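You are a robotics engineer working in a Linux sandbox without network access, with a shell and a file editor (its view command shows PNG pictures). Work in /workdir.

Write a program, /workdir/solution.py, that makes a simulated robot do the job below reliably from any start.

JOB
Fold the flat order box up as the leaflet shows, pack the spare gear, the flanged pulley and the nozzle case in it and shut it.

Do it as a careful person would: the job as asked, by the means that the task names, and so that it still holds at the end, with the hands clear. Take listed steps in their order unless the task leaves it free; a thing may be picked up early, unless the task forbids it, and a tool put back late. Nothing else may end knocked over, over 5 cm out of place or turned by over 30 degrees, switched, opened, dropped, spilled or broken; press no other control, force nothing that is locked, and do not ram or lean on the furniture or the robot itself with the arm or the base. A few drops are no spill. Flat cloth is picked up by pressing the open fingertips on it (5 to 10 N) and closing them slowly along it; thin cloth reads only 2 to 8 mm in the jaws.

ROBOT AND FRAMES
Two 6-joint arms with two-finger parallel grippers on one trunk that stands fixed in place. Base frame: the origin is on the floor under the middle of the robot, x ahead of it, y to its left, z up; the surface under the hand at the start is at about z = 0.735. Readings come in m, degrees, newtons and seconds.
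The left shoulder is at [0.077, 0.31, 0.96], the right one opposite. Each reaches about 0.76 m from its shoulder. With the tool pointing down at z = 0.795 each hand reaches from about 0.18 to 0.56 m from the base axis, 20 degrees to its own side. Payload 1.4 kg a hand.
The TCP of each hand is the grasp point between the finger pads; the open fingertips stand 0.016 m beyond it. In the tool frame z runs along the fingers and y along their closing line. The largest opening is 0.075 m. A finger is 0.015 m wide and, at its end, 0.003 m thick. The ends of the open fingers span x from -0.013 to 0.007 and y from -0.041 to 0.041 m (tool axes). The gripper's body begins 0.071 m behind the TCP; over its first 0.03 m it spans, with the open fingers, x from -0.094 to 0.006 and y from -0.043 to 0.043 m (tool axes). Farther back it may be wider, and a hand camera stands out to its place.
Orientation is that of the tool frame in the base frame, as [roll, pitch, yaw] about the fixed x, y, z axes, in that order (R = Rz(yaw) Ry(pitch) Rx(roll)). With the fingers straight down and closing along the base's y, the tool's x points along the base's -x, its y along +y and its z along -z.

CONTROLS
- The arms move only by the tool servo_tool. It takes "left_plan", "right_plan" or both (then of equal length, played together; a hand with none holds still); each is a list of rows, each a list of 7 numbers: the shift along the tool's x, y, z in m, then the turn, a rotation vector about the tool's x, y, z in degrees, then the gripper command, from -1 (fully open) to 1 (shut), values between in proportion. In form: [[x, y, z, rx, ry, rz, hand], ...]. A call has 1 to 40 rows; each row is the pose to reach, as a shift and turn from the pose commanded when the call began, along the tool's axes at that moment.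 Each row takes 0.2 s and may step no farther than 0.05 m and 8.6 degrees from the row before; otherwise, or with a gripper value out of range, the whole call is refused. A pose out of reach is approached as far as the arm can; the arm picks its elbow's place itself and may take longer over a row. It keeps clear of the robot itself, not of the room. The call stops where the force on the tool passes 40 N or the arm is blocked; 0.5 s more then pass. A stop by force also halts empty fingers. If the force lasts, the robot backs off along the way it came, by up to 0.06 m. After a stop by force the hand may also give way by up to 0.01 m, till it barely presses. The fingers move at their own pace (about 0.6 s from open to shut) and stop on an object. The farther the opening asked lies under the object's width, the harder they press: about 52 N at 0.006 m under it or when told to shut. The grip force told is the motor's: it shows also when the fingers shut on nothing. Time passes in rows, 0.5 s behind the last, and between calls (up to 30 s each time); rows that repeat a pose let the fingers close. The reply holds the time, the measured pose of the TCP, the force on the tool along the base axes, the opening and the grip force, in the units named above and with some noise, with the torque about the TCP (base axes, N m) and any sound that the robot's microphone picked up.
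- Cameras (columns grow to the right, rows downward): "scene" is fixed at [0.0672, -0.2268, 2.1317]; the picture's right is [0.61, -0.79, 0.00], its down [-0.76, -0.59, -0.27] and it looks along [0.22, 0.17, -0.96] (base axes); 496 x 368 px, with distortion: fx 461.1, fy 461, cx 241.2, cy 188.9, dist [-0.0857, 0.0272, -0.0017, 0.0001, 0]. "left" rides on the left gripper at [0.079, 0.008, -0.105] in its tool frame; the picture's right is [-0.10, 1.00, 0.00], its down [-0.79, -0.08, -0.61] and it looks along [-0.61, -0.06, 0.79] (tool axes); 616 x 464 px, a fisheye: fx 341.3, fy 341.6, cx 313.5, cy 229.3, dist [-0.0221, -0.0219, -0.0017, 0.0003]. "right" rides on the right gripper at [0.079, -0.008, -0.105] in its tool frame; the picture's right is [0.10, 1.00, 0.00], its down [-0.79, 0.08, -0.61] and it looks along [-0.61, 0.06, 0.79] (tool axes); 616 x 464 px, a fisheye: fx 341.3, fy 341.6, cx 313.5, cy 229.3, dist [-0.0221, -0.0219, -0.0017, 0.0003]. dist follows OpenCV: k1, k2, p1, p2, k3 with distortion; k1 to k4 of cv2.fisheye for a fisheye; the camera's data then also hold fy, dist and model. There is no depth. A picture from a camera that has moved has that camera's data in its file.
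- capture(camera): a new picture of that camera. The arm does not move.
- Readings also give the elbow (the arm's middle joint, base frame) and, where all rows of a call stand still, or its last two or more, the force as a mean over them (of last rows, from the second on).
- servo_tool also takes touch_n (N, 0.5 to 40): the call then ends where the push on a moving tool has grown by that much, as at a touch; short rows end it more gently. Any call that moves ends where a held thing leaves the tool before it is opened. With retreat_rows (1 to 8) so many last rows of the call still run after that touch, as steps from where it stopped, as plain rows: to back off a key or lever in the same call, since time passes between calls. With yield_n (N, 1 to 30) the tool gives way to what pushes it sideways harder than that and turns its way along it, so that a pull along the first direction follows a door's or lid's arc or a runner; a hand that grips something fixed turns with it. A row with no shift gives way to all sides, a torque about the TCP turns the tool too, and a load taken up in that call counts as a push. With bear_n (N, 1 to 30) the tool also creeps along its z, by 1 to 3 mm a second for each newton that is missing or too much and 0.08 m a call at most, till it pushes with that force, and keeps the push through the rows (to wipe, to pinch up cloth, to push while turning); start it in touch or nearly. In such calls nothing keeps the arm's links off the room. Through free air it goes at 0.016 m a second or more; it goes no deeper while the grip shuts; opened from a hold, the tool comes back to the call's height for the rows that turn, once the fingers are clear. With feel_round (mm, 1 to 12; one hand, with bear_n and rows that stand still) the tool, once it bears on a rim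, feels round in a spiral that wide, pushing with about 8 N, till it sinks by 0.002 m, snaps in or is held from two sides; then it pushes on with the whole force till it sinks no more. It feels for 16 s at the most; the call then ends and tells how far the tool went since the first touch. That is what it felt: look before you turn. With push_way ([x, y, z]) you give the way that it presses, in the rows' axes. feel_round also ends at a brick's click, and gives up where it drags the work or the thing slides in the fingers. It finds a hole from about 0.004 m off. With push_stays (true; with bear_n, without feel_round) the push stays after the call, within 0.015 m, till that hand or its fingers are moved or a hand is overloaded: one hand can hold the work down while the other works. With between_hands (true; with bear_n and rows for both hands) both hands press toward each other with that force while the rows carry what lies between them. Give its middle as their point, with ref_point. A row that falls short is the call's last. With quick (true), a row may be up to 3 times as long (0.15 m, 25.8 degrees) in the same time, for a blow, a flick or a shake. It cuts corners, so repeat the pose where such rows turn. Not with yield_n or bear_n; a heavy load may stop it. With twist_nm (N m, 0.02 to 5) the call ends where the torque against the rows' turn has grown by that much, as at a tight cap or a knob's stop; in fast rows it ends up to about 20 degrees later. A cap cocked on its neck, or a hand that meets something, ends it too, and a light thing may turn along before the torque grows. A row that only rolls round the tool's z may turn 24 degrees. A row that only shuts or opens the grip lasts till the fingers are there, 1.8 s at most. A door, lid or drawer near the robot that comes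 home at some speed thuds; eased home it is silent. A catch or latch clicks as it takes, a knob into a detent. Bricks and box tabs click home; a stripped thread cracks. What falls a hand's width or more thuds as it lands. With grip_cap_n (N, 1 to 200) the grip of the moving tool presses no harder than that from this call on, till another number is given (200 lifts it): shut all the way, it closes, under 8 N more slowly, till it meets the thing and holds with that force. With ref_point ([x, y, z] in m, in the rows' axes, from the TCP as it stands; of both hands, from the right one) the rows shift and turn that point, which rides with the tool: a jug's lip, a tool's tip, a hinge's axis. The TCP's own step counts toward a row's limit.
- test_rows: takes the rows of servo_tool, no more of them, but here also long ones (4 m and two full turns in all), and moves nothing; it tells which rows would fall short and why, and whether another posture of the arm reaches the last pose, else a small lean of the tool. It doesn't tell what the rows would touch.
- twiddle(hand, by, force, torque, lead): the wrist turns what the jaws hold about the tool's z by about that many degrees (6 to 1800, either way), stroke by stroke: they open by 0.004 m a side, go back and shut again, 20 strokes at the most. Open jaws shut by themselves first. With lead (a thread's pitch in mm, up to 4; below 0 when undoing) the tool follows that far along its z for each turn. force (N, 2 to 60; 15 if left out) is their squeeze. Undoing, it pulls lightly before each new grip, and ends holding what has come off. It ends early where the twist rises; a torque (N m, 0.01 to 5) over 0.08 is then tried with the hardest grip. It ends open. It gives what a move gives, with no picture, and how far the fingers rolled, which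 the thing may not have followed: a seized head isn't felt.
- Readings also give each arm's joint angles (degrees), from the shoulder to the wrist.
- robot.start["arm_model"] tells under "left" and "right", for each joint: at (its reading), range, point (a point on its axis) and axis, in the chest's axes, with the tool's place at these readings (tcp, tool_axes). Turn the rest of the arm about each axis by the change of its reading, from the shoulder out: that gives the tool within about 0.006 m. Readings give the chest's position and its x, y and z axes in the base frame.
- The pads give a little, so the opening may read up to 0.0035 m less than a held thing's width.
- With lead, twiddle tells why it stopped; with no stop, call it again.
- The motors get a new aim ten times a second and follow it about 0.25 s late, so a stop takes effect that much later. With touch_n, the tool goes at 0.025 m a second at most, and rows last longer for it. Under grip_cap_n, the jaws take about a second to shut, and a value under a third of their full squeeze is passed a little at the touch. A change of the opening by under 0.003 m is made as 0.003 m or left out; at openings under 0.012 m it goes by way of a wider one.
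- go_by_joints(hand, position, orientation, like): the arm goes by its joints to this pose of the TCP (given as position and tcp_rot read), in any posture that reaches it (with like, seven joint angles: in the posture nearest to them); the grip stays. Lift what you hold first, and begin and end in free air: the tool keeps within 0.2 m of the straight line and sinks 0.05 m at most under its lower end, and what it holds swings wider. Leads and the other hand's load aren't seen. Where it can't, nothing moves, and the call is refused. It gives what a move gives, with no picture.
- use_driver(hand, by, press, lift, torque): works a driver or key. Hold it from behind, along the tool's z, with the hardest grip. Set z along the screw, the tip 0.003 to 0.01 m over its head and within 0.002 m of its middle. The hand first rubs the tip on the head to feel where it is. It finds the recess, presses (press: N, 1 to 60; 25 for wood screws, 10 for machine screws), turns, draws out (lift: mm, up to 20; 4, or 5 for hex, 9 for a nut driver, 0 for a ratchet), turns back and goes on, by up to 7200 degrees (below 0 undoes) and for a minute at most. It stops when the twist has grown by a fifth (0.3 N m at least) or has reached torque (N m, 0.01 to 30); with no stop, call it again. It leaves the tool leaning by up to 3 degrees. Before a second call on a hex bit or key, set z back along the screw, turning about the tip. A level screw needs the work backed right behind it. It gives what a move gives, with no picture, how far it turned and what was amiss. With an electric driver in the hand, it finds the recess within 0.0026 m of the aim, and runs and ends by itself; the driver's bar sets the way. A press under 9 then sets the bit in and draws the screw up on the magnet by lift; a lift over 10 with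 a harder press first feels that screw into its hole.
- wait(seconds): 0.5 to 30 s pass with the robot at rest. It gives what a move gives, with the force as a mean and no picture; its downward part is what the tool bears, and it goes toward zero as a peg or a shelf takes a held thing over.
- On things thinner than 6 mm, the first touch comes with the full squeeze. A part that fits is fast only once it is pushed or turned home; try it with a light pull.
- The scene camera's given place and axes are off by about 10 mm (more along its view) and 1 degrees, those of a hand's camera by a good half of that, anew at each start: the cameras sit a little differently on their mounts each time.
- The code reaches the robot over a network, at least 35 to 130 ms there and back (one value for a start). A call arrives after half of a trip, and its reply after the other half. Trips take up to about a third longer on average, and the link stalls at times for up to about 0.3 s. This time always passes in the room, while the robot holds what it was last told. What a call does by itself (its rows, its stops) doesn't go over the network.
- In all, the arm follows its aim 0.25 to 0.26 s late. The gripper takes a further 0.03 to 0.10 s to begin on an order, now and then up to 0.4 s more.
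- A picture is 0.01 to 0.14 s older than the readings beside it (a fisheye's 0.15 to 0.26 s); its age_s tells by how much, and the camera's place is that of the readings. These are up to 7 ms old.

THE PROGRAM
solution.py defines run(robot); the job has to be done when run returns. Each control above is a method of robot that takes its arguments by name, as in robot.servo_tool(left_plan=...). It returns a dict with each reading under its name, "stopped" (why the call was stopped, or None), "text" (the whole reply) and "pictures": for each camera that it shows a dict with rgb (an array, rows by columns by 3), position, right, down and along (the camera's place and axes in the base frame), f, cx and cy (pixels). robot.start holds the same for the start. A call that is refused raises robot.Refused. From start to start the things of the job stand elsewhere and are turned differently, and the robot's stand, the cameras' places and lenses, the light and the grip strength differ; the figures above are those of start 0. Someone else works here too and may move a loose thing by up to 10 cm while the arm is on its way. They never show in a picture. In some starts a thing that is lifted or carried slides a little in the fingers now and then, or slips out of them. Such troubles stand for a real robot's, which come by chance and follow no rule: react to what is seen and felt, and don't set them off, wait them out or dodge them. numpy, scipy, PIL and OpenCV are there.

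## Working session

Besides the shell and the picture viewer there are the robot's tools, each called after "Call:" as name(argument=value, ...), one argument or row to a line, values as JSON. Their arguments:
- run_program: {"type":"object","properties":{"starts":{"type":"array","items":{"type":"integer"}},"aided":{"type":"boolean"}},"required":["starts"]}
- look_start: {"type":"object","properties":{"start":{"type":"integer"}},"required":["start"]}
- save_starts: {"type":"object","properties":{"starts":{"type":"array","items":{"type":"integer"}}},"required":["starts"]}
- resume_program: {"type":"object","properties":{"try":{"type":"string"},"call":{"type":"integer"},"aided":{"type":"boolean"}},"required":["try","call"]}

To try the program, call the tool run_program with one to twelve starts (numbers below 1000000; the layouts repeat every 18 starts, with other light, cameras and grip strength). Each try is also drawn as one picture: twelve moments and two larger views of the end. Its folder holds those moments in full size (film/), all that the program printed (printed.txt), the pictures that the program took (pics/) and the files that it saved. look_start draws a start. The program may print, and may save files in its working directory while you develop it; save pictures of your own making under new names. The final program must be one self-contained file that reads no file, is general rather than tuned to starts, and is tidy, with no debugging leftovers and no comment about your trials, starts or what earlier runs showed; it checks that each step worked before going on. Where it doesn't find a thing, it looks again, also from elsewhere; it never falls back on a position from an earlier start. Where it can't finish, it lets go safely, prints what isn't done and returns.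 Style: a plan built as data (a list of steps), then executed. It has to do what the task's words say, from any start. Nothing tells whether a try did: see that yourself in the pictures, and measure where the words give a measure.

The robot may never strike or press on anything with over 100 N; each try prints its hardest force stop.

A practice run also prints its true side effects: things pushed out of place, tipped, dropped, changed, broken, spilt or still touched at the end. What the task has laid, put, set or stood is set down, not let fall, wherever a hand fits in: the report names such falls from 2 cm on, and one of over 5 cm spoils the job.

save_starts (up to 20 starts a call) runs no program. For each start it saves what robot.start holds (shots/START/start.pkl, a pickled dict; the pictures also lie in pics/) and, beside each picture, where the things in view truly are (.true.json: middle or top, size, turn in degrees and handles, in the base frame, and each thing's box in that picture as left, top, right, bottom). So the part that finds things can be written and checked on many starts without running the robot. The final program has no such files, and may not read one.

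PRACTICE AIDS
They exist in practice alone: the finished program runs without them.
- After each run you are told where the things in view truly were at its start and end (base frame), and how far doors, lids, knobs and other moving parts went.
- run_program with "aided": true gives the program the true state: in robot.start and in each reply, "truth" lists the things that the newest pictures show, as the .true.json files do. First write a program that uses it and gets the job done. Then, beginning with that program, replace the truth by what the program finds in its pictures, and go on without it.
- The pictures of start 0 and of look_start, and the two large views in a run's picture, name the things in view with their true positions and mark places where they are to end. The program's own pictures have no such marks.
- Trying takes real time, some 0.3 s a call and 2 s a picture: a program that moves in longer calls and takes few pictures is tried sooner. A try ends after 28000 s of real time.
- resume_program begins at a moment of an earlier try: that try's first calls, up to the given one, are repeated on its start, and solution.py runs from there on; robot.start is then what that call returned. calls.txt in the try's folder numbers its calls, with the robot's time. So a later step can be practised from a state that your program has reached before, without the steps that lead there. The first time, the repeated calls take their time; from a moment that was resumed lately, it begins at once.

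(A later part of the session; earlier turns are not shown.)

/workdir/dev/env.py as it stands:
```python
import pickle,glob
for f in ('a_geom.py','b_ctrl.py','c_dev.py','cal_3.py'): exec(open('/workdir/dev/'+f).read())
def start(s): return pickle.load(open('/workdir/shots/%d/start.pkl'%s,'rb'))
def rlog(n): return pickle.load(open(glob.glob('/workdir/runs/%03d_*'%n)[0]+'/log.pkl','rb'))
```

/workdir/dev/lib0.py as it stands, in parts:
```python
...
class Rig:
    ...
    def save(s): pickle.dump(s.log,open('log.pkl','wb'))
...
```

View /workdir/runs/088_start7/film.png

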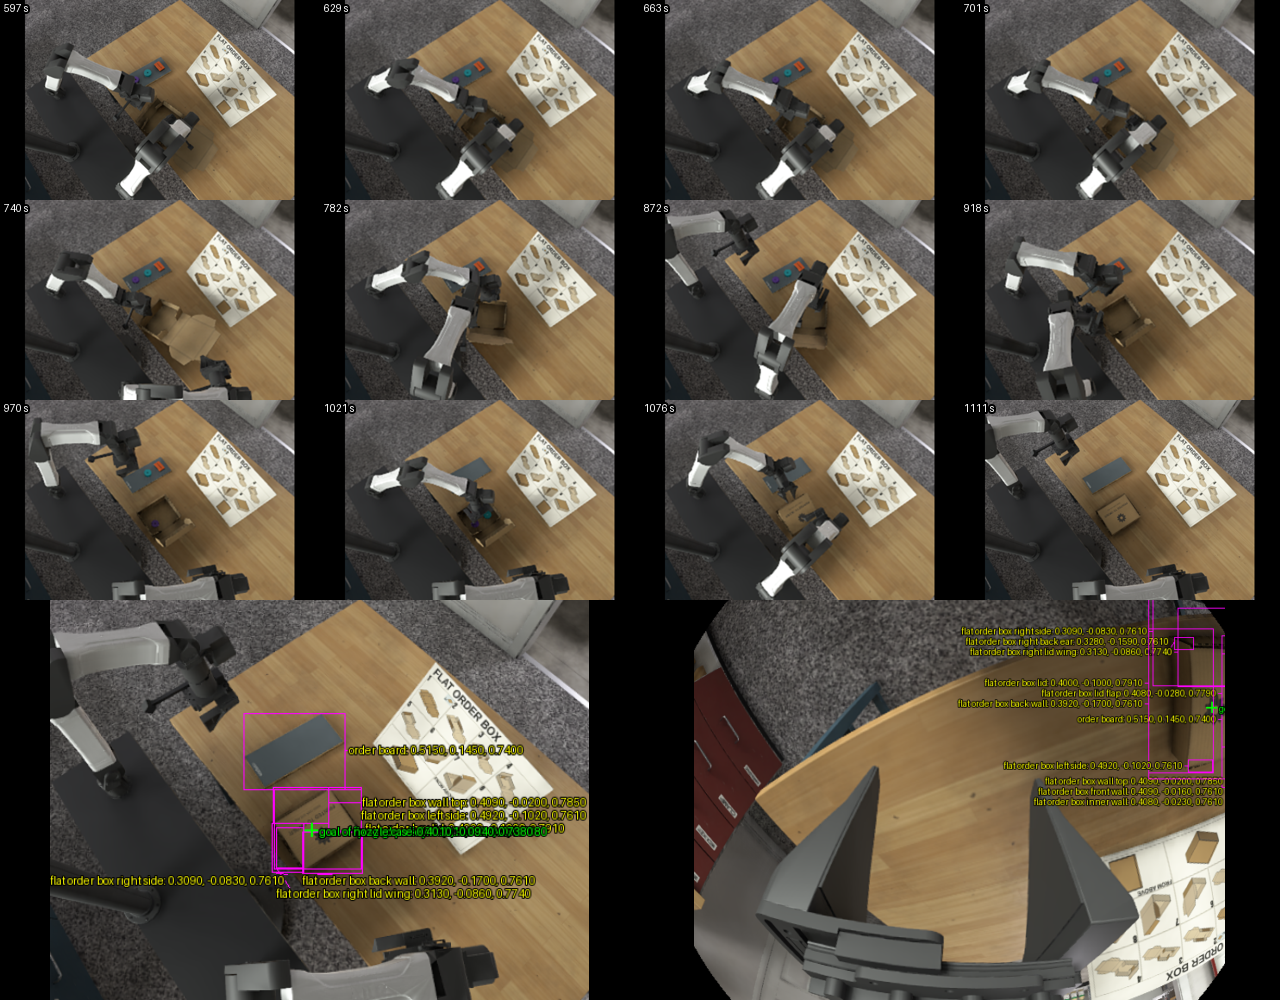

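```bash
cd /workdir && for r in 069 070 071 072 073 074 075 076 077; do f=runs/${r}_start7/log.txt; echo "== $r"; tail -12 $f | grep -E " (b|l|fl)=" | tail -5 | cut -c1-130; done; ls runs/088_start7/pics | tail -4
```

```text
== 069
== 070
     r -88,126,136 e 20,-6,2 F 4,-2,1 w2 @428,-120,126 l=53 lw=6 
     r -111,119,191 e -1,-2,2 F 0,0,7 w46 @431,-123,128 l=44 lw=32 
     r -60,127,134 e -8,-3,2 F -2,0,3 w2 @432,-124,130 l=49 lw=28 
     r -110,123,190 e -3,-2,2 F 0,0,8 w47 l=45 lw=32 
== 071
     l 3,-48,74 e -3,-18,-10 F 0,0,0 w40 b=39 
     l 4,-49,63 e -4,-18,-9 F 0,0,1 w40 @409,13,174 b=37 l=54 
     l 3,-83,62 e -3,-2,0 F 0,-1,1 w40 b=32 l=45 
== 072
     l 1,-47,69 e -1,-19,-15 F 0,0,-1 w40 fl=51 
     l 1,-83,62 e -1,-2,0 F 0,-1,0 w40 fl=45 
     l 2,-130,96 e -2,0,4 F 0,-1,2 w40 b=65 l=57 fl=55 rbe=88 
== 073
     l 1,-66,69 e -1,0,-5 F -1,7,-3 w40 l=85 fl=56 
     l -1,-64,66 e 1,-3,-12 F -1,7,-4 w40 @398,-80,175 l=87 fl=45 
     l 3,-83,59 e -3,-2,3 F 1,-2,1 w40 fl=38 
     r 3,49,40 e -3,1,-3 F 0,-1,-9 w62 fl=33 
     l 1,-129,97 e -1,-1,3 F 1,-2,2 w40 b=67 l=58 fl=45 rbe=88 lbe=88 
== 074
     r 4,221,42 e -4,-3,0 F -1,0,1 w0 b=-2 
     r 0,154,4 e 0,-9,-4 F -1,-7,-4 w0 l=1 fl=148 
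     r -1,147,4 e 1,-2,-4 F -1,-8,-5 w0 fl=157 
     l 4,-71,22 e -2,-4,0 F -1,4,-10 w9 b=0 l=8 
     l 2,-73,22 e 0,-2,0 F 0,-1,-8 w9 fl=82 
== 075
     l -4,-59,59 e 4,-8,-8 F 0,4,-2 w40 @408,-49,175 b=84 l=68 fl=133 
     l 4,-84,54 e -4,-1,8 F 1,-3,4 w40 @405,-53,176 l=75 fl=106 
     l 1,-130,96 e -1,0,4 F 0,-1,2 w40 b=86 l=80 fl=92 
     l 21,-74,63 e 1,1,-2 F 0,0,-1 w40 @413,-71,176 l=78 fl=86 
== 076
     l 4,-58,52 e -4,-2,7 F 1,-1,2 w40 b=90 l=70 
     l 3,-92,55 e -3,2,9 F 1,-2,3 w40 @401,-79,175 b=85 l=76 fl=81 
     r 3,41,46 e -3,11,-13 F -1,-1,-13 w70 l=77 fl=74 
     l 1,-129,96 e -1,-1,4 F 1,-2,3 w40 b=62 l=52 fl=63 rbe=88 lbe=88 
== 077
     l -1,-58,62 e 1,-8,-5 F 0,1,-1 w40 l=93 fl=86 
     l 1,-88,60 e -1,-2,2 F 0,-1,1 w40 fl=85 
     r 3,51,30 e -3,2,2 F 0,0,-8 w70 l=95 
539_left.json
539_left.png
551_left.json
551_left.png
```

```bash
cd /workdir && tail -32 runs/077_start7/log.txt | cut -c1-130; python3 - <<'EOF'
from PIL import Image
import glob
f=sorted(glob.glob('runs/088_start7/pics/*.png'))[-3:]
print(f)
ims=[Image.open(x) for x in f]
m=Image.new('RGB',(616*3,464))
for i,x in enumerate(ims): m.paste(x,(616*i,0))
m.save('m0.png')
EOF
```

```text
     r 3,56,48 e -3,2,7 F 0,-4,-1 w70 
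     l -1,-52,59 e 1,-3,0 F 0,3,-1 w40 fl=118 
     r 3,55,49 e -3,3,7 F 0,-4,-1 w70 
     l -1,-43,60 e 1,2,0 F -1,7,-3 w40 l=68 fl=128 
     r 4,53,50 e -4,5,5 F 0,-5,-1 w70 
     l -1,-60,57 e 1,-1,2 F 1,-1,1 w40 b=85 l=72 fl=102 
     r 4,54,49 e -4,3,6 F 0,0,0 w70 
     l 2,-83,69 e -2,0,5 F 1,-2,2 w40 fl=68 
     r 3,55,49 e -3,2,6 F 0,0,-1 w70 
     l 1,-99,85 e -1,0,5 F 0,-1,2 w40 
  look l  87,70,68
     l 1,-82,82 e -1,0,1 F 0,1,-2 w40 
     l -1,-81,85 e 1,-1,-1 F 0,1,-2 w40 
     l -1,-64,79 e 1,-2,-1 F 0,3,-2 w40 fl=87 
     r 4,54,49 e -4,3,6 F 0,-2,-1 w70 
     l -3,-56,79 e 3,-2,-3 F 0,5,-2 w40 fl=105 
     r 4,55,49 e -4,3,6 F 0,-3,0 w70 
     l -2,-62,68 e 2,0,-1 F 0,3,-1 w40 l=81 fl=94 
     r 4,53,43 e -4,1,4 F 0,-4,-3 w70 
     l -3,-61,60 e 3,-4,-3 F 0,2,0 w40 b=87 l=88 fl=90 
     r 3,52,37 e -3,1,6 F 0,-4,-5 w70 
     l -1,-58,62 e 1,-8,-5 F 0,1,-1 w40 l=93 fl=86 
     r 3,50,31 e -3,2,8 F 0,-2,-4 w70 
     l 1,-88,60 e -1,-2,2 F 0,-1,1 w40 fl=85 
     r 2,51,30 e -2,1,7 F 0,0,-4 w70 
     r 3,51,30 e -3,2,2 F 0,0,-8 w70 l=95 
     l 2,-130,95 e -2,0,5 F 1,-2,2 w40 
     r 3,90,87 e -3,1,3 F 0,3,5 w70 
  look r  90,93,85
     l 107,-364,183 e 0,-1,2 F 0,0,2 w75 
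     r 94,354,219 e -3,3,-4 F 0,0,0 w75 
LEFT [] 
['runs/088_start7/pics/528_left.png', 'runs/088_start7/pics/539_left.png', 'runs/088_start7/pics/551_left.png']
```

View /workdir/m0.png

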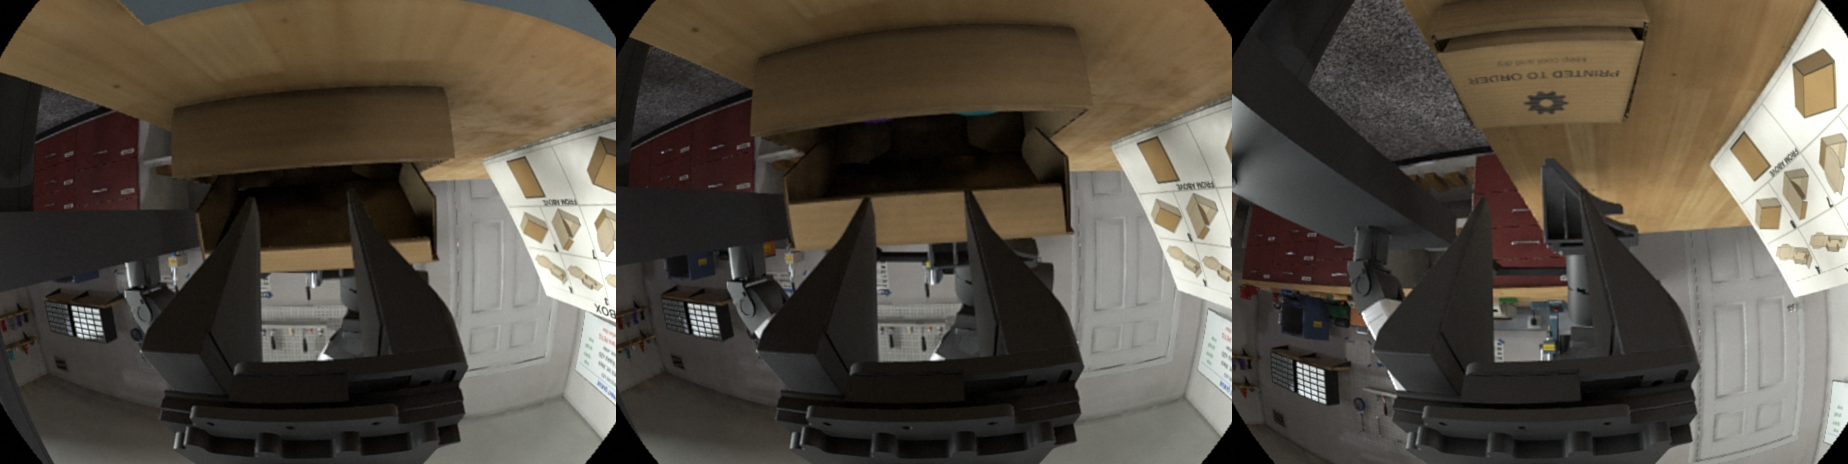

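```bash
cd /workdir && cat dev/tools.py | cut -c1-220; sed -n 365,372p runs/088_start7/calls.txt; grep -n "^36[4-9] \|^38[4-9] " runs/088_start7/calls.txt
```

```text
# offline design helpers
exec(open('/workdir/dev/env.py').read())
from scipy.spatial import ConvexHull
S3=start(3); ARMS={h:Arm(S3,h) for h in HANDS}
for h in HANDS: ARMS[h].errors=np.array(CAL[h])*0+ERROR_MEAN
def parts(w):
    out={}
    for s in (1,-1):
        out['f%+d'%s]=np.array([(x,s*(w*500+y),-t) for t,x0,x1,th in ((0,-7,5,2.5),(28,-28,7,7),(63,-54,9,20),(79,-60,10,23)) for x in (x0,x1) for y in (0,th)])*MM
    out['body']=np.array([(x,y,-t) for x in (-94,10) for y in (-45,45) for t in (80,120)])*MM
    out['cam']=np.array([(x,y,-t) for x,t in ((10,125),(10,145),(66,108),(96,130),(84,150)) for y in (-24,24)])*MM
    out['wrist']=np.array([(-44+34*np.cos(a),34*np.sin(a),-t) for a in np.arange(8)*np.pi/4 for t in (120,215)])*MM
    return out
_H={}
def hulls(w):
    k=round(w,3)
    if k not in _H: _H[k]={n:(p,ConvexHull(p)) for n,p in parts(k).items()}
    return _H[k]
def panel_pts(name,step=5):
    o=np.array(PANELS[name][3],float); P=[]
    for a,b in zip(o,np.roll(o,-1,0)): P+=list(a+(b-a)*np.linspace(0,1,int(np.linalg.norm(b-a)/2.5)+2)[:,None])
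    P+=[(x,y) for x in np.arange(o[:,0].min(),o[:,0].max(),step) for y in np.arange(o[:,1].min(),o[:,1].max(),step) if cv2.pointPolygonTest(o.astype(np.float32),(x,y),False)>0]
    P=np.array(P); return np.r_[np.c_[P,np.zeros(len(P))],np.c_[P,np.full(len(P),3.)]]
PP={n:panel_pts(n) for n in PANELS}
def clear(b,tip,rot,w,lim=12):
    """mm clearances under lim: {(part,panel):d}"""
    out={}
    for n,(p,h) in hulls(w).items():
        W=p@rot.T+tip; m=W[:,0]>0.27
        if m.any() and (W[m,2].min()-TABLE)/MM<lim: out[n,'table']=(W[m,2].min()-TABLE)/MM
    if b is not None:
      for name in PANELS:
        L=(b.at(PP[name],name)-tip)@rot
        for n,(p,h) in hulls(w).items():
            m=((L>p.min(0)-lim*MM)&(L<p.max(0)+lim*MM)).all(1)
            if m.any():
                d=(L[m]@h.equations[:,:3].T+h.equations[:,3]).max(1).min()/MM
                if d<lim: out[n,name]=d
    return out
def low(tip,rot,w):
    P=parts(w); W=np.concatenate([P['body'],P['cam'],P['wrist'],P['f+1'][8:],P['f-1'][8:]])@rot.T+tip; m=W[:,0]>0.27
    return (W[m,2].min()-TABLE)/MM if m.any() else 99
def ik(h,tip,rot,q=None):
    A=ARMS[h]; W=tip+rot@[-0.044,0,-0.182]-A.points[0]; az=heading(W); Rz=turn(Z,-az); z=Rz@rot[:,2]
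    pitch=np.degrees(np.arctan2(z[0],-z[2])); sg=1 if h=='right' else -1; q5=90+np.degrees(np.arcsin(z[1]))*SG5*sg
    r=np.hypot(*W[:2]); p4=np.array([r-0.074*np.sin(np.radians(pitch))-0.02,W[2]-0.041+0.074*np.cos(np.radians(pitch))]); d=np.linalg.norm(p4)
    if d>L1+L2-0.003 or d<0.08: return None
    a1=np.degrees(np.arctan2(p4[1],p4[0])+np.arccos((L1**2+d*d-L2**2)/(2*L1*d))); el=180-np.degrees(np.arccos((L1**2+L2**2-d*d)/(2*L1*L2)))
    q=np.array([sg*az+O[0],-a1+O[1],el+O[2],(a1-el)-pitch+O[3],q5,0.]); R=A.chain(q)[1].T@rot; q[5]=np.degrees(np.arctan2(R[1,0],R[0,0]))*np.sign(A.axes[5]@A.rot[:,2]); return q
_A=ARMS['right']; _p=_A.points; L1=np.linalg.norm(_p[2]-_p[1]); L2=np.linalg.norm(_p[3]-_p[2]); O=np.zeros(4); SG5=1
_t=_A.tcp+_A.rot@TIP; O=(_A.home-ik('right',_t,_A.rot))[:4]
_q=_A.home+[0,0,0,0,20,0]; _c=_A.chain(_q); SG5=1 if abs(ik('right',_c[0]+_c[1]@TIP,_c[1])[4]-_q[4])<2 else -1
def margin(h,tip,rot):
    q=ik(h,tip,rot)
    if q is None: return -99
    A=ARMS[h]; m=min((q-A.low).min(),(A.high-q).min(),q[2]-30)
    W=tip+rot@[-0.044,0,-0.182]
    return min(m,(W[0]-0.2)/MM/3) if W[2]<0.95 else m
def spheres(h,q,w):
    tcp,rot,p,ax=ARMS[h].chain(q); tip=tcp+rot@TIP; W=tip+rot@[-0.044,0,-0.182]; S=[]
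    for a,b,r,n in ((p[1],p[2],.04,6),(p[2],p[3],.04,7),(p[3],W,.038,3),(W,W+(p[4]-W)*1.4,.036,3),(W,tip+rot@[-.044,0,-.11],.036,3)):
        S+=[np.r_[a+(b-a)*t,r] for t in np.linspace(0,1,n)]
    T=[(x,y,-100,24) for x in(-74,-42,-10) for y in(-26,0,26)]+[(78,0,-128,26),(40,0,-130,20)]+[(x,s*(w*500+y),z,r) for s in(1,-1) for x,y,z,r in((-1,1,-5,7),(-8,3,-25,14),(-12,8,-55,18),(-36,8,-62,18))]
    return np.array(S+[np.r_[tip+rot@(np.array(t[:3])*MM),t[3]*MM] for t in T])
def apart(ql,wl,qr,wr):
    a,b=spheres('left',ql,wl),spheres('right',qr,wr); return (np.linalg.norm(a[:,None,:3]-b[None,:,:3],axis=2)-a[:,None,3]-b[None,:,3]).min()/MM
def mkbox(x,y,yaw,**a): return Box(np.r_[x,y,yaw,[a.get(n.replace(' ','_'),0) for n in CREASES]])
def draw(b,tools,view=(200,30),size=420,span=0.42,centre=None):
    az,el=view; al=np.array([np.cos(np.radians(az))*np.cos(np.radians(el)),np.sin(np.radians(az))*np.cos(np.radians(el)),-np.sin(np.radians(el))]); rt=unit(np.cross(al,Z)); dn=np.cross(al,rt)
    c=b.origin+Z*0.05 if centre is None else centre; zb=np.full((size,size),9.); im=np.full((size,size,3),255,np.uint8); yy,xx=np.mgrid[:size,:size]
    def poly(P,col):
        uv=np.c_[(P-c)@rt,(P-c)@dn]*size/span+size/2; d=(P-c)@al; m=np.zeros((size,size),np.uint8); cv2.fillPoly(m,[np.round(uv).astype(np.int32)],1)
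        k=np.linalg.lstsq(np.c_[uv,np.ones(len(uv))],d,rcond=None)[0]; z=np.clip(k[0]*xx+k[1]*yy+k[2],d.min(),d.max()); m=(m>0)&(z<zb); zb[m]=z[m]
        n=unit(np.cross(P[1]-P[0],P[2]-P[0])+1e-12); im[m]=np.array(col)*(0.55+0.45*abs(n@unit(np.array([.3,.5,.8]))))
    poly(np.array([[.285,-.7,TABLE-.001],[.9,-.7,TABLE-.001],[.9,.5,TABLE-.001],[.285,.5,TABLE-.001]]),(235,240,245))
    for i,(n,p) in enumerate(PANELS.items()): poly(b.at(np.c_[p[3],np.full(len(p[3]),1.5)],n),(70+25*(i%3),150+15*(i%2),205))
    for (tip,rot,w),col in zip(tools,((200,120,120),(120,200,120),(150,150,150))):
        for n,(p,h) in hulls(w).items():
            for s in h.simplices: poly(p[s]@rot.T+tip,col)
    return im

def flap(b,p,s):
    par,(px,py),(dx,dy),o=PANELS[p]; h=np.array([dy,-dx,0.]); H=np.array([px,py,1.5])+s*h
    return b.at(H,par),b.way(np.array([dx,dy,0.]),par),b.way(Z,par),b.way(h,par)
def pinch(b,p,s,a,r,lean,flip):
    H,d,n,h=flap(b,p,s); R=turn(h,a); d,n=R@d,R@n; z=turn(n,lean)@-d; y=n*flip
    return H+d*r*MM,np.array([np.cross(y,z),y,z]).T
def rock(b,p,s,phi,lean,flip):
    H,d,n,h=flap(b,p,s); R=turn(h,phi); e,u=R@d,R@n; z=turn(e,lean)@-u; y=e*flip
    return H-d*.022+e*.035,np.array([np.cross(y,z),y,z]).T
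exec(open('/workdir/dev/e_ops.py').read())
def why(h,k):
    A=ARMS[h]; tip,rot=(k['tip'],k['rot']) if isinstance(k,dict) else k; q=A.posture(tip,rot)
    if q is None: return 'far'
    c=np.vstack([tip+BULK[:,:3]@rot.T,A.chain(q)[2][3]]); a,_,u=c.T-np.r_[BULK[:,3],0.04]
    return 'q %s trunk %d table %d'%(I(q),np.maximum(a-TRUNK_FRONT,u-TRUNK_TOP).min()/MM,(u.min()-TABLE)/MM)
365 846.9 s servo_tool
366 850.5 s servo_tool
367 853.9 s servo_tool
368 855.3 s servo_tool
369 856.3 s servo_tool
370 858.7 s servo_tool
371 859.5 s go_by_joints
372 861.2 s servo_tool
364:364 840.8 s capture
365:365 846.9 s servo_tool
366:366 850.5 s servo_tool
367:367 853.9 s servo_tool
368:368 855.3 s servo_tool
369:369 856.3 s servo_tool
384:384 896.4 s capture
385:385 900.5 s servo_tool
386:386 905.4 s servo_tool
387:387 907.4 s servo_tool
388:388 910.8 s servo_tool
389:389 913.2 s servo_tool
```

```bash
cd /workdir && cat src/3_see.py
```

```text
# ---------------------------------------------------------------- what is known

ARM = {'left': slice(0, len(ERROR_MEAN)), 'right': slice(len(ERROR_MEAN), 2 * len(ERROR_MEAN))}
BOX = slice(2 * len(ERROR_MEAN), 2 * len(ERROR_MEAN) + 3 + len(CREASES))
PLACE = BOX.start + np.arange(3)
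ANGLE = {name: BOX.start + 3 + index for index, name in enumerate(CREASES)}


class Belief:
    """The errors of both arms and the state of the box, with their covariance."""

    def __init__(self):
        self.mean = np.r_[ERROR_MEAN, ERROR_MEAN, np.zeros(3 + len(CREASES))]
        self.cov = np.diag(np.r_[ERROR_SPREAD, ERROR_SPREAD, np.full(3 + len(CREASES), 0.2)] ** 2)

    def reset(self, index, mean, spread):
        """Forget what is known of some values."""
        index = np.arange(len(self.mean))[index]
        self.cov[index], self.cov[:, index] = 0, 0
        self.mean[index], self.cov[index, index] = mean, np.square(spread)

    def but(self, index, mean, spread):
        other = Belief()
        other.mean, other.cov = self.mean.copy(), self.cov.copy()
        other.reset(index, mean, spread)
        return other

    def loosen(self, index, spread):
        self.cov[index, index] += np.square(spread)

    def spread(self, index):
        return np.sqrt(np.diag(self.cov)[index])

    def root(self):
        values, vectors = np.linalg.eigh(self.cov)
        return vectors * np.sqrt(np.maximum(values, 1e-12))

    def fused(self, slopes, misses):
        """The belief after measurements of unit noise, given by their slopes and by how far the mean misses them."""
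        root, after = self.root(), Belief()
        scaled = slopes @ root
        inner = np.linalg.inv(np.eye(len(root)) + scaled.T @ scaled)
        after.mean = self.mean + root @ inner @ scaled.T @ misses
        after.cov = root @ inner @ root.T
        return after


# ---------------------------------------------------------------- the box's edges

CUT, CREASE, SLOT = range(3)
SLOTS = [((34, -69), (68, -69)), ((-68, -69), (-34, -69))]


def box_edges():
    """Short pieces of the card's lines: their kind, panel, middle and half length, on the flat blank."""
    def pieces(a, b):
        count = round(np.hypot(*np.subtract(b, a)) / 12)
        half = np.r_[np.subtract(b, a), 0] / max(1, 2 * count)
        return [(np.r_[a, CARD / 2] + half * (2 * k + 1), half) for k in range(count)]

    def on_crease(point, name):
        _, origin, way, outline = PANELS[name]
        ends = [corner @ np.flip(way) for corner in np.array(outline) if abs((corner - origin) @ way) < 0.2]
        return abs((point[:2] - origin) @ way) < 0.2 and min(ends) < point[:2] @ np.flip(way) < max(ends)

    rows = [(SLOT, 0, *piece) for slot in SLOTS for piece in pieces(*slot)]
    for index, (name, (parent, _, _, outline)) in enumerate(PANELS.items()):
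        for a, b in zip(outline, outline[1:] + outline[:1]):
            for middle, half in pieces(a, b):
                if not any(PANELS[child][0] == name and on_crease(middle, child) for child in CREASES):
                    rows.append((CREASE if parent and on_crease(middle, name) else CUT, index, middle, half))
    return [np.array(column) for column in zip(*rows)]


def lineage(name):
    return [name] + lineage(PANELS[name][0]) if name else []


EDGE_KIND, EDGE_PANEL, EDGE_MIDDLE, EDGE_HALF = box_edges()
PARENT = np.array([list(PANELS).index(parent or name) for name, (parent, *_) in PANELS.items()])
RIDES = np.array([[crease in lineage(name) for crease in CREASES] for name in PANELS])
SLABS = [np.unique(ConvexHull([(*corner, z) for corner in outline for z in (0, CARD)]).equations.round(6), axis=0)
         for *_, outline in PANELS.values()]


def hidden(box, eye, points):
    """Which points lie behind a panel."""
    behind = np.zeros(len(points), bool)
    for name, planes in zip(PANELS, SLABS):
        near, far = (box.local(p, name) @ planes[:, :3].T + planes[:, 3] + 0.4 for p in (eye, points))
        cross = near / (near - far + 1e-9)
        enter = np.where(near > 0, np.where(far > 0, 2, cross), 0).max(1)
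        behind |= enter < np.where((near <= 0) & (far > 0), cross, 1).min(1)
    return behind


def screened(balls, eye, points):
    """Which points lie behind one of the balls."""
    sight, centres = points - eye, balls[:, :3] - eye
    part = np.clip(centres @ sight.T / (sight * sight).sum(1), 0, 1)
    return (np.linalg.norm(part[..., None] * sight - centres[:, None], axis=2) < balls[:, 3:]).any(0)


def visible_edges(box, eye):
    """The pieces of line that show from a point: middle, half length, panel, and whether each is a dark streak."""
    rots, shifts = (np.array(part) for part in zip(*(box.frames[name] for name in PANELS)))
    middle = np.einsum('nij,nj->ni', rots[EDGE_PANEL], EDGE_MIDDLE) * MM + shifts[EDGE_PANEL]
    half = np.einsum('nij,nj->ni', rots[EDGE_PANEL], EDGE_HALF) * MM
    own = rots[EDGE_PANEL, :, 2]
    normal = unit(own + (EDGE_KIND == CREASE)[:, None] * rots[PARENT[EDGE_PANEL], :, 2] + 1e-9)
    cosine = np.maximum(0.5, (normal * own).sum(1, keepdims=True))
    streak = (EDGE_KIND != CUT) & (cosine[:, 0] > 0.98)
    upper, lower = middle + normal / cosine * CARD / 2 * MM, middle - normal * CARD / 2 * MM
    above, below = ~hidden(box, eye, upper), ~hidden(box, eye, lower) & ~streak
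    sight = eye - middle
    apart = np.abs((unit(np.cross(half, sight)) * (upper - lower)).sum(1)) / np.linalg.norm(sight, axis=1)
    merged = above & below & (apart < 0.007)
    upper[merged] = middle[merged]
    index = np.r_[np.flatnonzero(above), np.flatnonzero(below & ~merged)]
    return np.r_[upper[above], lower[below & ~merged]], half[index], EDGE_PANEL[index], streak[index]


# ---------------------------------------------------------------- a hand camera's picture

FINGER = np.array([(x, y, -back) for back, *span, thick in ((0, -7, 5, 2.5), (28, -28, 7, 7), (63, -54, 9, 20),
                                                            (79, -60, 10, 23)) for x in span for y in (0, thick)]) * MM
PALM = np.array(list(product((-94, 0), np.linspace(-47, 47, 5), (-80, -112)))) * MM
REACH = 48


@dataclass
class Lines:
    """Pieces of line in a picture, with the pixels to a mm, their shifts with the state, and how much each counts."""
    centre: np.ndarray
    along: np.ndarray
    across: np.ndarray
    streak: np.ndarray
    scale: np.ndarray
    slopes: np.ndarray
    weight: np.ndarray


class View:
    """A hand camera's picture, and how the box would show in it for a given state."""

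    def __init__(self, picture, hand, other):
        self.picture, self.arm, self.errors = picture, hand.arm, ARM[hand.name]
        place, rot = lens_pose(picture)
        rot = rot @ self.arm.mount[1].T
        self.q = self.arm.solve(place - rot @ self.arm.mount[0], rot, hand.q)[0]
        self.load = self.arm.load(self.q, hand.force)
        self.twists = self.lens_twists(self.arm.errors)
        self.free, self.balls = self.free_pixels(hand.gap), other.arm.true_hull(other.q)
        levels = np.log(picture['rgb'].astype(np.float32) + 4)
        tint = levels[..., 0] - levels[..., 2]
        smooth = cv2.GaussianBlur(tint, (0, 0), 1.5)
        usual = np.median(np.r_[smooth[self.free & (smooth > 0.25)], 0.6])
        brown = (smooth > 0.45 * usual) & (smooth < 1.7 * usual)
        self.layers = np.dstack([levels.mean(2), 0.7 * tint, self.free, brown]).astype(np.float32)

    def lens(self, errors):
        tip, rot = self.arm.true_pose(self.q, errors, self.load)
        place, axes = self.arm.true_mount(errors)
        return tip + rot @ place, rot @ axes

    def lens_twists(self, errors):
        """How the world seems to shift and turn with each of the arm's errors."""
        eye, axes = self.lens(errors)
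        moved = [self.lens(errors + 0.01 * step) for step in np.eye(len(errors))]
        spins = np.radians([to_vector(rot @ axes.T) for _, rot in moved])
        return -100 * np.c_[[place - eye for place, _ in moved] - np.cross(spins, eye), spins]

    def pixels(self, state, points):
        eye, axes = self.lens(state[self.errors])
        return project(self.picture, (points - eye) @ axes)

    def free_pixels(self, gap):
        """Where neither the lens's rim nor the hand itself is in the way."""
        taken = np.uint8(cv2.blur(self.picture['rgb'].max(2), (5, 5)) < 7)
        cv2.circle(taken, (taken.shape[1] // 2, taken.shape[0] // 2), taken.shape[1] // 2, 0, -1)
        place, axes = self.arm.true_mount()
        for part in PALM, FINGER + Y * gap / 2, (FINGER + Y * gap / 2) * [1, -1, 1]:
            cv2.fillConvexPoly(taken, cv2.convexHull(np.int32(project(self.picture, (part - place) @ axes))), 1)
        return cv2.dilate(taken, np.ones((9, 9))) == 0

    def sample(self, pixels):
        flat = pixels.reshape(len(pixels), -1, 2).astype(np.float32)
        return cv2.remap(self.layers, flat, None, cv2.INTER_LINEAR).reshape(*pixels.shape[:-1], -1)

    def lines(self, box, eye, axes):
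        """The box's pieces of line that show from a camera pose."""
        found = visible_edges(box, eye)
        shown = self.sample(project(self.picture, (found[0] - eye) @ axes)[:, None])[:, 0, 2] > 0.9
        points, halves, panels, streaks = (part[shown & ~screened(self.balls, eye, found[0])] for part in found)
        centre = project(self.picture, (points - eye) @ axes)
        slope = np.stack([project(self.picture, (points + 1e-5 * axis - eye) @ axes) - centre for axis in np.eye(3)], 2)
        along = np.einsum('nij,nj->ni', slope, halves) * 1e5
        length = np.linalg.norm(along, axis=1, keepdims=True) + 1e-9
        across, along = along[:, ::-1] * [1, -1] / length, along * np.clip(length, 4, 14) / length
        pull = np.einsum('ni,nij->nj', across, slope) * 1e5
        wrench = np.c_[pull, np.cross(points, pull)]
        slopes = np.zeros((len(points), BOX.stop))
        slopes[:, self.errors] = wrench @ self.twists.T
        slopes[:, BOX] = wrench @ box.twists().T * np.c_[np.ones((len(points), 3)), RIDES[panels]]
        apart = centre - centre[:, None]
        overlap = np.maximum(0, 1 - np.abs(np.einsum('nmi,ni->nm', apart, unit(along + 1e-9))) / np.clip(2 * length, 8, 28))
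        crowd = (overlap * np.exp(-(np.einsum('nmi,ni->nm', apart, across) / 4) ** 2)).sum(1)
        return Lines(centre, along, across, streaks, np.linalg.norm(pull, axis=1) * MM, slopes,
                     np.minimum(1, length[:, 0] / 4) / crowd)

    def marks(self, lines):
        """Steps or dark streaks beside each piece of line: how far off they lie, and the odds that each is the line."""
        offsets = np.arange(-REACH, REACH + 1)
        strips = self.sample(lines.centre[:, None, None] + offsets[:, None, None] * lines.across[:, None, None]
                             + np.linspace(-1, 1, 11)[:, None] * lines.along[:, None, None])
        light, tint, free, brown = np.moveaxis(strips.mean(2), 2, 0)
        steps = np.hypot(*(gaussian_filter1d(layer, 1, order=1) - gaussian_filter1d(layer, 4, order=1)
                           for layer in (light, tint))) * 3.3
        dips = np.array([gaussian_filter1d(light, width, order=2) * 3 * width ** 2 for width in (1.2, 2, 3.3)])
        dips = dips[np.digitize(lines.scale, (1.2, 2.2)), np.arange(len(light))]
        signal = np.where(lines.streak[:, None], dips, steps)
        fit = (minimum_filter1d(free, 5) > 0.95) & (maximum_filter1d(brown, 7) > 0.7)
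        peaks = np.where(fit & (signal >= maximum_filter1d(signal, 3)), signal, 0)[:, 1:-1].clip(0)
        rows, best = np.arange(len(signal))[:, None], np.argsort(-peaks, axis=1)[:, :8]
        before, at, after = (signal[rows, best + shift] for shift in range(3))
        marks = offsets[best + 1] + 0.5 * (before - after) / np.minimum(before - 2 * at + after, -1e-9)
        height = peaks[rows, best]
        rivals = np.minimum(1, peaks[:, None] / (height[..., None] + 1e-9)) ** 3
        return marks, np.log(2 * REACH / (1 + rivals.sum(2)) * height ** 3 / (height ** 3 + 0.04 ** 3) + 1e-9)


MISS = 0.3


@dataclass
class Match:
    """Lines that shift in proportion to a state of unit covariance, each belonging to one of its marks or to none."""
    slopes: np.ndarray
    marks: np.ndarray
    gains: np.ndarray
    noise: np.ndarray
    weight: np.ndarray

    def propose(self, order, slack, beam=30):
        """A likely state, found by taking the lines one by one and keeping the best few choices."""
        size = self.slopes.shape[1]
        means, covs, scores = np.zeros((1, size)), np.eye(size)[None], np.zeros(1)
        probes = self.slopes[order[:12]].T
        for line in order:
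            lever = covs @ self.slopes[line]
            variance = (lever @ self.slopes[line] + self.noise[line] ** 2 + slack ** 2)[:, None]
            misses = self.marks[line] - (means @ self.slopes[line])[:, None]
            odds = self.gains[line] - 0.5 * (misses ** 2 / variance + np.log(2 * np.pi * variance))
            odds = scores[:, None] + self.weight[line] * np.c_[odds, np.full(len(means), np.log(MISS))]
            old, mark = np.divmod(np.argsort(-odds, axis=None)[:3 * beam], odds.shape[1])
            gain = lever[old] / variance[old] * (mark < misses.shape[1])[:, None]
            means = means[old] + gain * misses[old, mark % misses.shape[1], None]
            cells = np.round(means @ probes / 4) @ np.sqrt(np.arange(probes.shape[1]) + 2.1)
            kept = np.sort(np.unique(cells, return_index=True)[1])[:beam]
            old = old[kept]
            means, covs, scores = means[kept], covs[old] - gain[kept, :, None] * lever[old, None], odds[old, mark[kept]]
        return means[0]

    def refine(self, state, slack):
        """The nearest best state: its score, itself, and each line's odds, weight and wanted shift."""
        for extra in slack, slack / 2, 0, 0:
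            width = np.hypot(self.noise, extra)[:, None]
            odds = np.exp(self.gains - 0.5 * ((self.marks - (self.slopes @ state)[:, None]) / width) ** 2) / (2.5 * width)
            total = odds.sum(1) + MISS
            weight = np.sqrt(self.weight * odds.sum(1) / total / 3) / width[:, 0]
            shifts = (odds * self.marks).sum(1) / (odds.sum(1) + 1e-12)
            scaled = self.slopes * weight[:, None]
            state = np.linalg.solve(np.eye(len(state)) + scaled.T @ scaled, scaled.T @ (shifts * weight))
        return self.weight @ np.log(total) / 3 - state @ state / 2, state, total, weight, shifts


@dataclass
class Fit:
    """A belief after a picture, how well it explains the picture, and the share of its lines that were found."""
    belief: Belief
    score: float = 0
    share: float = 0
    lines: float = 0


def fit_box(view, belief, guess):
    """Lay the box's lines on the picture, beginning near a guess."""
    state, chance = guess.mean, np.random.default_rng(0)
    for prior, slack, proposals in (guess, 3, 4), (guess, 1.5, 2), (belief, 1, 0), (belief, 0, 0):
        lines = view.lines(Box(state[BOX]), *view.lens(state[view.errors]))
        if len(lines.weight) < 5:
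            return Fit(belief)
        root, shifts, (marks, gains) = prior.root(), lines.slopes @ (state - prior.mean), view.marks(lines)
        _, sizes, axes = np.linalg.svd(lines.slopes @ root, full_matrices=False)
        basis = root @ axes[sizes > min(0.5, 0.5 * sizes[0])].T
        match = Match(lines.slopes @ basis, marks + shifts[:, None], gains, np.hypot(0.8, 0.5 * lines.scale), lines.weight)
        starts = [np.linalg.lstsq(match.slopes, shifts, rcond=None)[0]] + [
            match.propose(np.argsort(chance.exponential(1 / lines.weight))[:60], slack / 2) for _ in range(proposals)]
        score, best, total, weight, shifts = max((match.refine(start, slack) for start in starts), key=lambda r: r[0])
        state = prior.mean + basis @ best
    return Fit(belief.fused(lines.slopes * weight[:, None], shifts * weight), score,
               np.average(total > 1, weights=lines.weight), lines.weight.sum())


def best_fit(view, belief, earlier):
    """Fit the box as expected, shifted, as it was earlier, and with other angles of each crease that is in doubt."""
    doubts = [index for index in ANGLE.values() if belief.spread(index) > 3.5]
    expected, spread = belief.mean[doubts], np.maximum(6, belief.spread(doubts))

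    def attempt(best, prior, guess, cost):
        fit = fit_box(view, prior, guess)
        return replace(fit, score=fit.score - cost) if fit.score - cost > best.score else best

    def bend(best, angles, narrow):
        return attempt(best, belief.but(doubts, angles, spread), belief.but(doubts, angles, np.where(narrow, 3.5, spread)),
                       1 + np.minimum(0.5 * ((angles - expected) / spread) ** 2, 4).sum())

    best = fit_box(view, belief, belief)
    for angles in between(expected, earlier[doubts], int(np.abs(earlier[doubts] - expected).max(initial=0) / 15)):
        best = bend(best, angles, False)
    for single, index in zip(np.eye(len(doubts), dtype=bool), doubts):
        for angle in range(-20, 121, 14) if belief.spread(index) > 7 else belief.mean[index] + np.array([-8, 8]):
            best = bend(best, np.where(single, angle, best.belief.mean[doubts]), single)
    shifted = belief.but(doubts, best.belief.mean[doubts], spread)
    shifted.loosen(PLACE, [12, 12, 4])
    return attempt(best, shifted, shifted, 6)


def doubt_left(view, belief, way, creases):
    """How unsure the angles of some creases would stay after a look from a pose, a slanting view counting most."""
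    place, axes = view.arm.true_mount()
    lines = view.lines(Box(belief.mean[BOX]), way.tip + way.rot @ place, way.rot @ axes)
    index = [ANGLE[name] for name in creases]
    slopes = lines.slopes / np.hypot(0.8, 0.5 * lines.scale)[:, None]
    slopes[:, index] /= np.hypot(1, np.linalg.norm(slopes[:, index], axis=1, keepdims=True) / 0.5)
    after = belief.fused(slopes * np.sqrt(lines.weight / 3)[:, None], np.zeros(len(slopes)))
    return np.log(after.spread(index) + 0.3).mean()


def line_maps(view):
    """For each of twelve directions, how much more a line shows near a pixel than round about."""
    light, tint, free, brown = np.moveaxis(view.layers, 2, 0)
    usable = cv2.erode(free, np.ones((11, 11))) * cv2.dilate(brown, np.ones((7, 7)))
    y, x = np.mgrid[-10:11, -10:11]
    maps = []
    for cos, sin in polar(np.arange(0, 180, 15)).T:
        along, across = x * cos + y * sin, y * cos - x * sin
        bell = np.exp(-0.5 * ((along / 4) ** 2 + (across / 1.4) ** 2))
        step, dip = bell * across, bell * (across ** 2 - np.average(across ** 2, weights=bell))
        step, dip = step * 2 / np.abs(step).sum(), dip * 2 / np.abs(dip).sum()
        signal = np.maximum(np.hypot(cv2.filter2D(light, -1, step), cv2.filter2D(tint, -1, step)),
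                            1.5 * cv2.filter2D(light, -1, dip))
        near = cv2.GaussianBlur(cv2.dilate(usable * signal / (signal + 0.04), np.ones((7, 7))), (0, 0), 2)
        maps.append(np.pad((near - cv2.GaussianBlur(near, (0, 0), 14))[1:-1, 1:-1] * usable[1:-1, 1:-1], 1))
    return np.array(maps)


def search_box(view, belief, swing):
    """Look for the box far round its believed place, and turned by up to swing degrees."""
    maps, (eye, axes) = line_maps(view), view.lens(belief.mean[view.errors])
    steps, yaws = np.arange(-133, 134, 7), np.arange(-swing, swing, 3.5)
    shifts = np.float32(np.array(list(product(steps, steps, [0]))) * MM @ axes)[:, None]
    scores = []
    for yaw in yaws:
        middles, halves = visible_edges(Box(belief.mean[BOX] + yaw * np.eye(BOX.stop - BOX.start)[2]), eye)[:2]
        a, b = (project(view.picture, np.float32((ends[::2] - eye) @ axes) + shifts)
                for ends in (middles - halves, middles + halves))
        column, row = np.clip((a + b + 1) / 2, 0, np.array(maps.shape[:0:-1]) - 1).astype(int).T
        scores.append(maps[np.round(heading((b - a).T) / 15).astype(int) % 12, row, column].sum(0))
    scores = np.reshape(scores, (len(yaws), len(steps), len(steps)))
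    peaks = np.where(scores == maximum_filter(scores, 5), scores, -np.inf)
    fits = []
    for k, i, j in zip(*np.unravel_index(np.argsort(-peaks, axis=None)[:6], peaks.shape)):
        place = belief.mean[PLACE] + [steps[i], steps[j], yaws[k]]
        fits.append(fit_box(view, belief.but(PLACE, place, [60, 60, 30]), belief.but(PLACE, place, [8, 8, 3])))
    return max(fits, key=lambda fit: fit.score)


def see_fingertips(view, belief, gap):
    """The belief after measuring where the open fingertips show in their own camera; None if they are not clear."""
    def corners(errors):
        place, axes = view.arm.true_mount(errors)
        return project(view.picture, (np.array([[0.0045, s * (gap / 2 + 0.002), 0] for s in (1, -1)]) - place) @ axes)

    errors, found = belief.mean[view.errors], []
    for column, row in corners(errors).round().astype(int):
        window = view.layers[row - 35:row + 45, column - 40:column + 40]
        tint = cv2.resize(cv2.GaussianBlur(window[..., 1], (0, 0), 0.6), None, fx=4, fy=4, interpolation=cv2.INTER_CUBIC)
        labels = cv2.connectedComponents(np.uint8(tint < np.percentile(tint, (3, 60)).mean()))[1]
        rows, columns = np.nonzero(labels == np.bincount(labels[-1], minlength=2)[1:].argmax() + 1)
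        if not 24 < rows.min(initial=999) < 260 or window[:rows.min() // 4, :, 3].mean() < 0.97:
            return None
        if np.ptp(columns[rows < rows.min() + 40]) > 60 or np.ptp(columns[rows < rows.min() + 16]) < 8:
            return None
        found.append([columns[rows < rows.min() + 8].mean() / 4 + column - 40.4, rows.min() / 4 + row - 35.25])
    for _ in range(2):
        slopes = np.zeros((4, len(belief.mean)))
        slopes[:, view.errors] = np.array([(corners(errors + 0.01 * step) - corners(errors)).ravel() * 100
                                           for step in np.eye(len(errors))]).T
        misses = (found - corners(errors)).ravel() + slopes[:, view.errors] @ (errors - belief.mean[view.errors])
        after = belief.fused(slopes, misses)
        errors = after.mean[view.errors]
    surprise = np.sum(np.linalg.solve(belief.root(), after.mean - belief.mean) ** 2)
    return after if surprise + np.sum((found - corners(errors)) ** 2) < 22 else None


# ---------------------------------------------------------------- the parts

@dataclass
class Part:
    """A part's length and width, the height of the middle of its coloured body, and a test for its colour."""
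    length: float
    width: float
    height: float
    colour: object


@dataclass
class Sighting:
    """The point under the middle of a part, and the heading of its longer side."""
    foot: np.ndarray
    yaw: float


PARTS = {
    'spare gear': Part(0.043, 0.043, 0.009, lambda red, blue: (blue > 0.3) & (red > 0.02)),
    'flanged pulley': Part(0.044, 0.044, 0.009, lambda red, blue: (red < -0.4) & (blue > -0.25)),
    'nozzle case': Part(0.06, 0.038, 0.013, lambda red, blue: (red > 0.52) & (blue < -0.1)),
}
BOARD = 0.011


def see_part(view, part):
    """Where a part lies on the table, the board or the box's floor, if the picture shows it."""
    red, green, blue = np.moveaxis(np.log(cv2.GaussianBlur(view.picture['rgb'].astype(np.float32), (0, 0), 1) + 4), 2, 0)
    mask = cv2.morphologyEx(np.uint8(part.colour(red - green, blue - green) & view.free), cv2.MORPH_OPEN, np.ones((3, 3)))
    outlines = cv2.findContours(cv2.morphologyEx(mask, cv2.MORPH_CLOSE, np.ones((7, 7))), cv2.RETR_EXTERNAL,
                                cv2.CHAIN_APPROX_NONE)[0]
    eye, axes = view.lens(view.arm.errors)
    for outline in sorted(outlines, key=cv2.contourArea, reverse=True)[:6]:
        rays = sight_lines(view.picture, outline[:, 0]) @ axes.T
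        rim = outline[:, 0] + 0.5 * (outline[:, 0] - outline[:, 0].mean(0))
        free, brown = view.sample(rim[:, None])[:, 0, 2:].T
        base = TABLE + (CARD * MM / 2 if free @ brown > 0.7 * free.sum() else BOARD)
        if rays[:, 2].max() < -0.3:
            points = eye + rays * (base + part.height - eye[2]) / rays[:, 2:]
            centre, sides, angle = cv2.minAreaRect(np.float32(points[:, :2]))
            if 0.25 < np.prod(sides) / part.length / part.width < 2.3 and 0.27 < centre[0] < 0.68 and abs(centre[1]) < 0.6:
                return Sighting(np.r_[centre, base], angle + 90 * (sides[1] > sides[0]))
    return None
```

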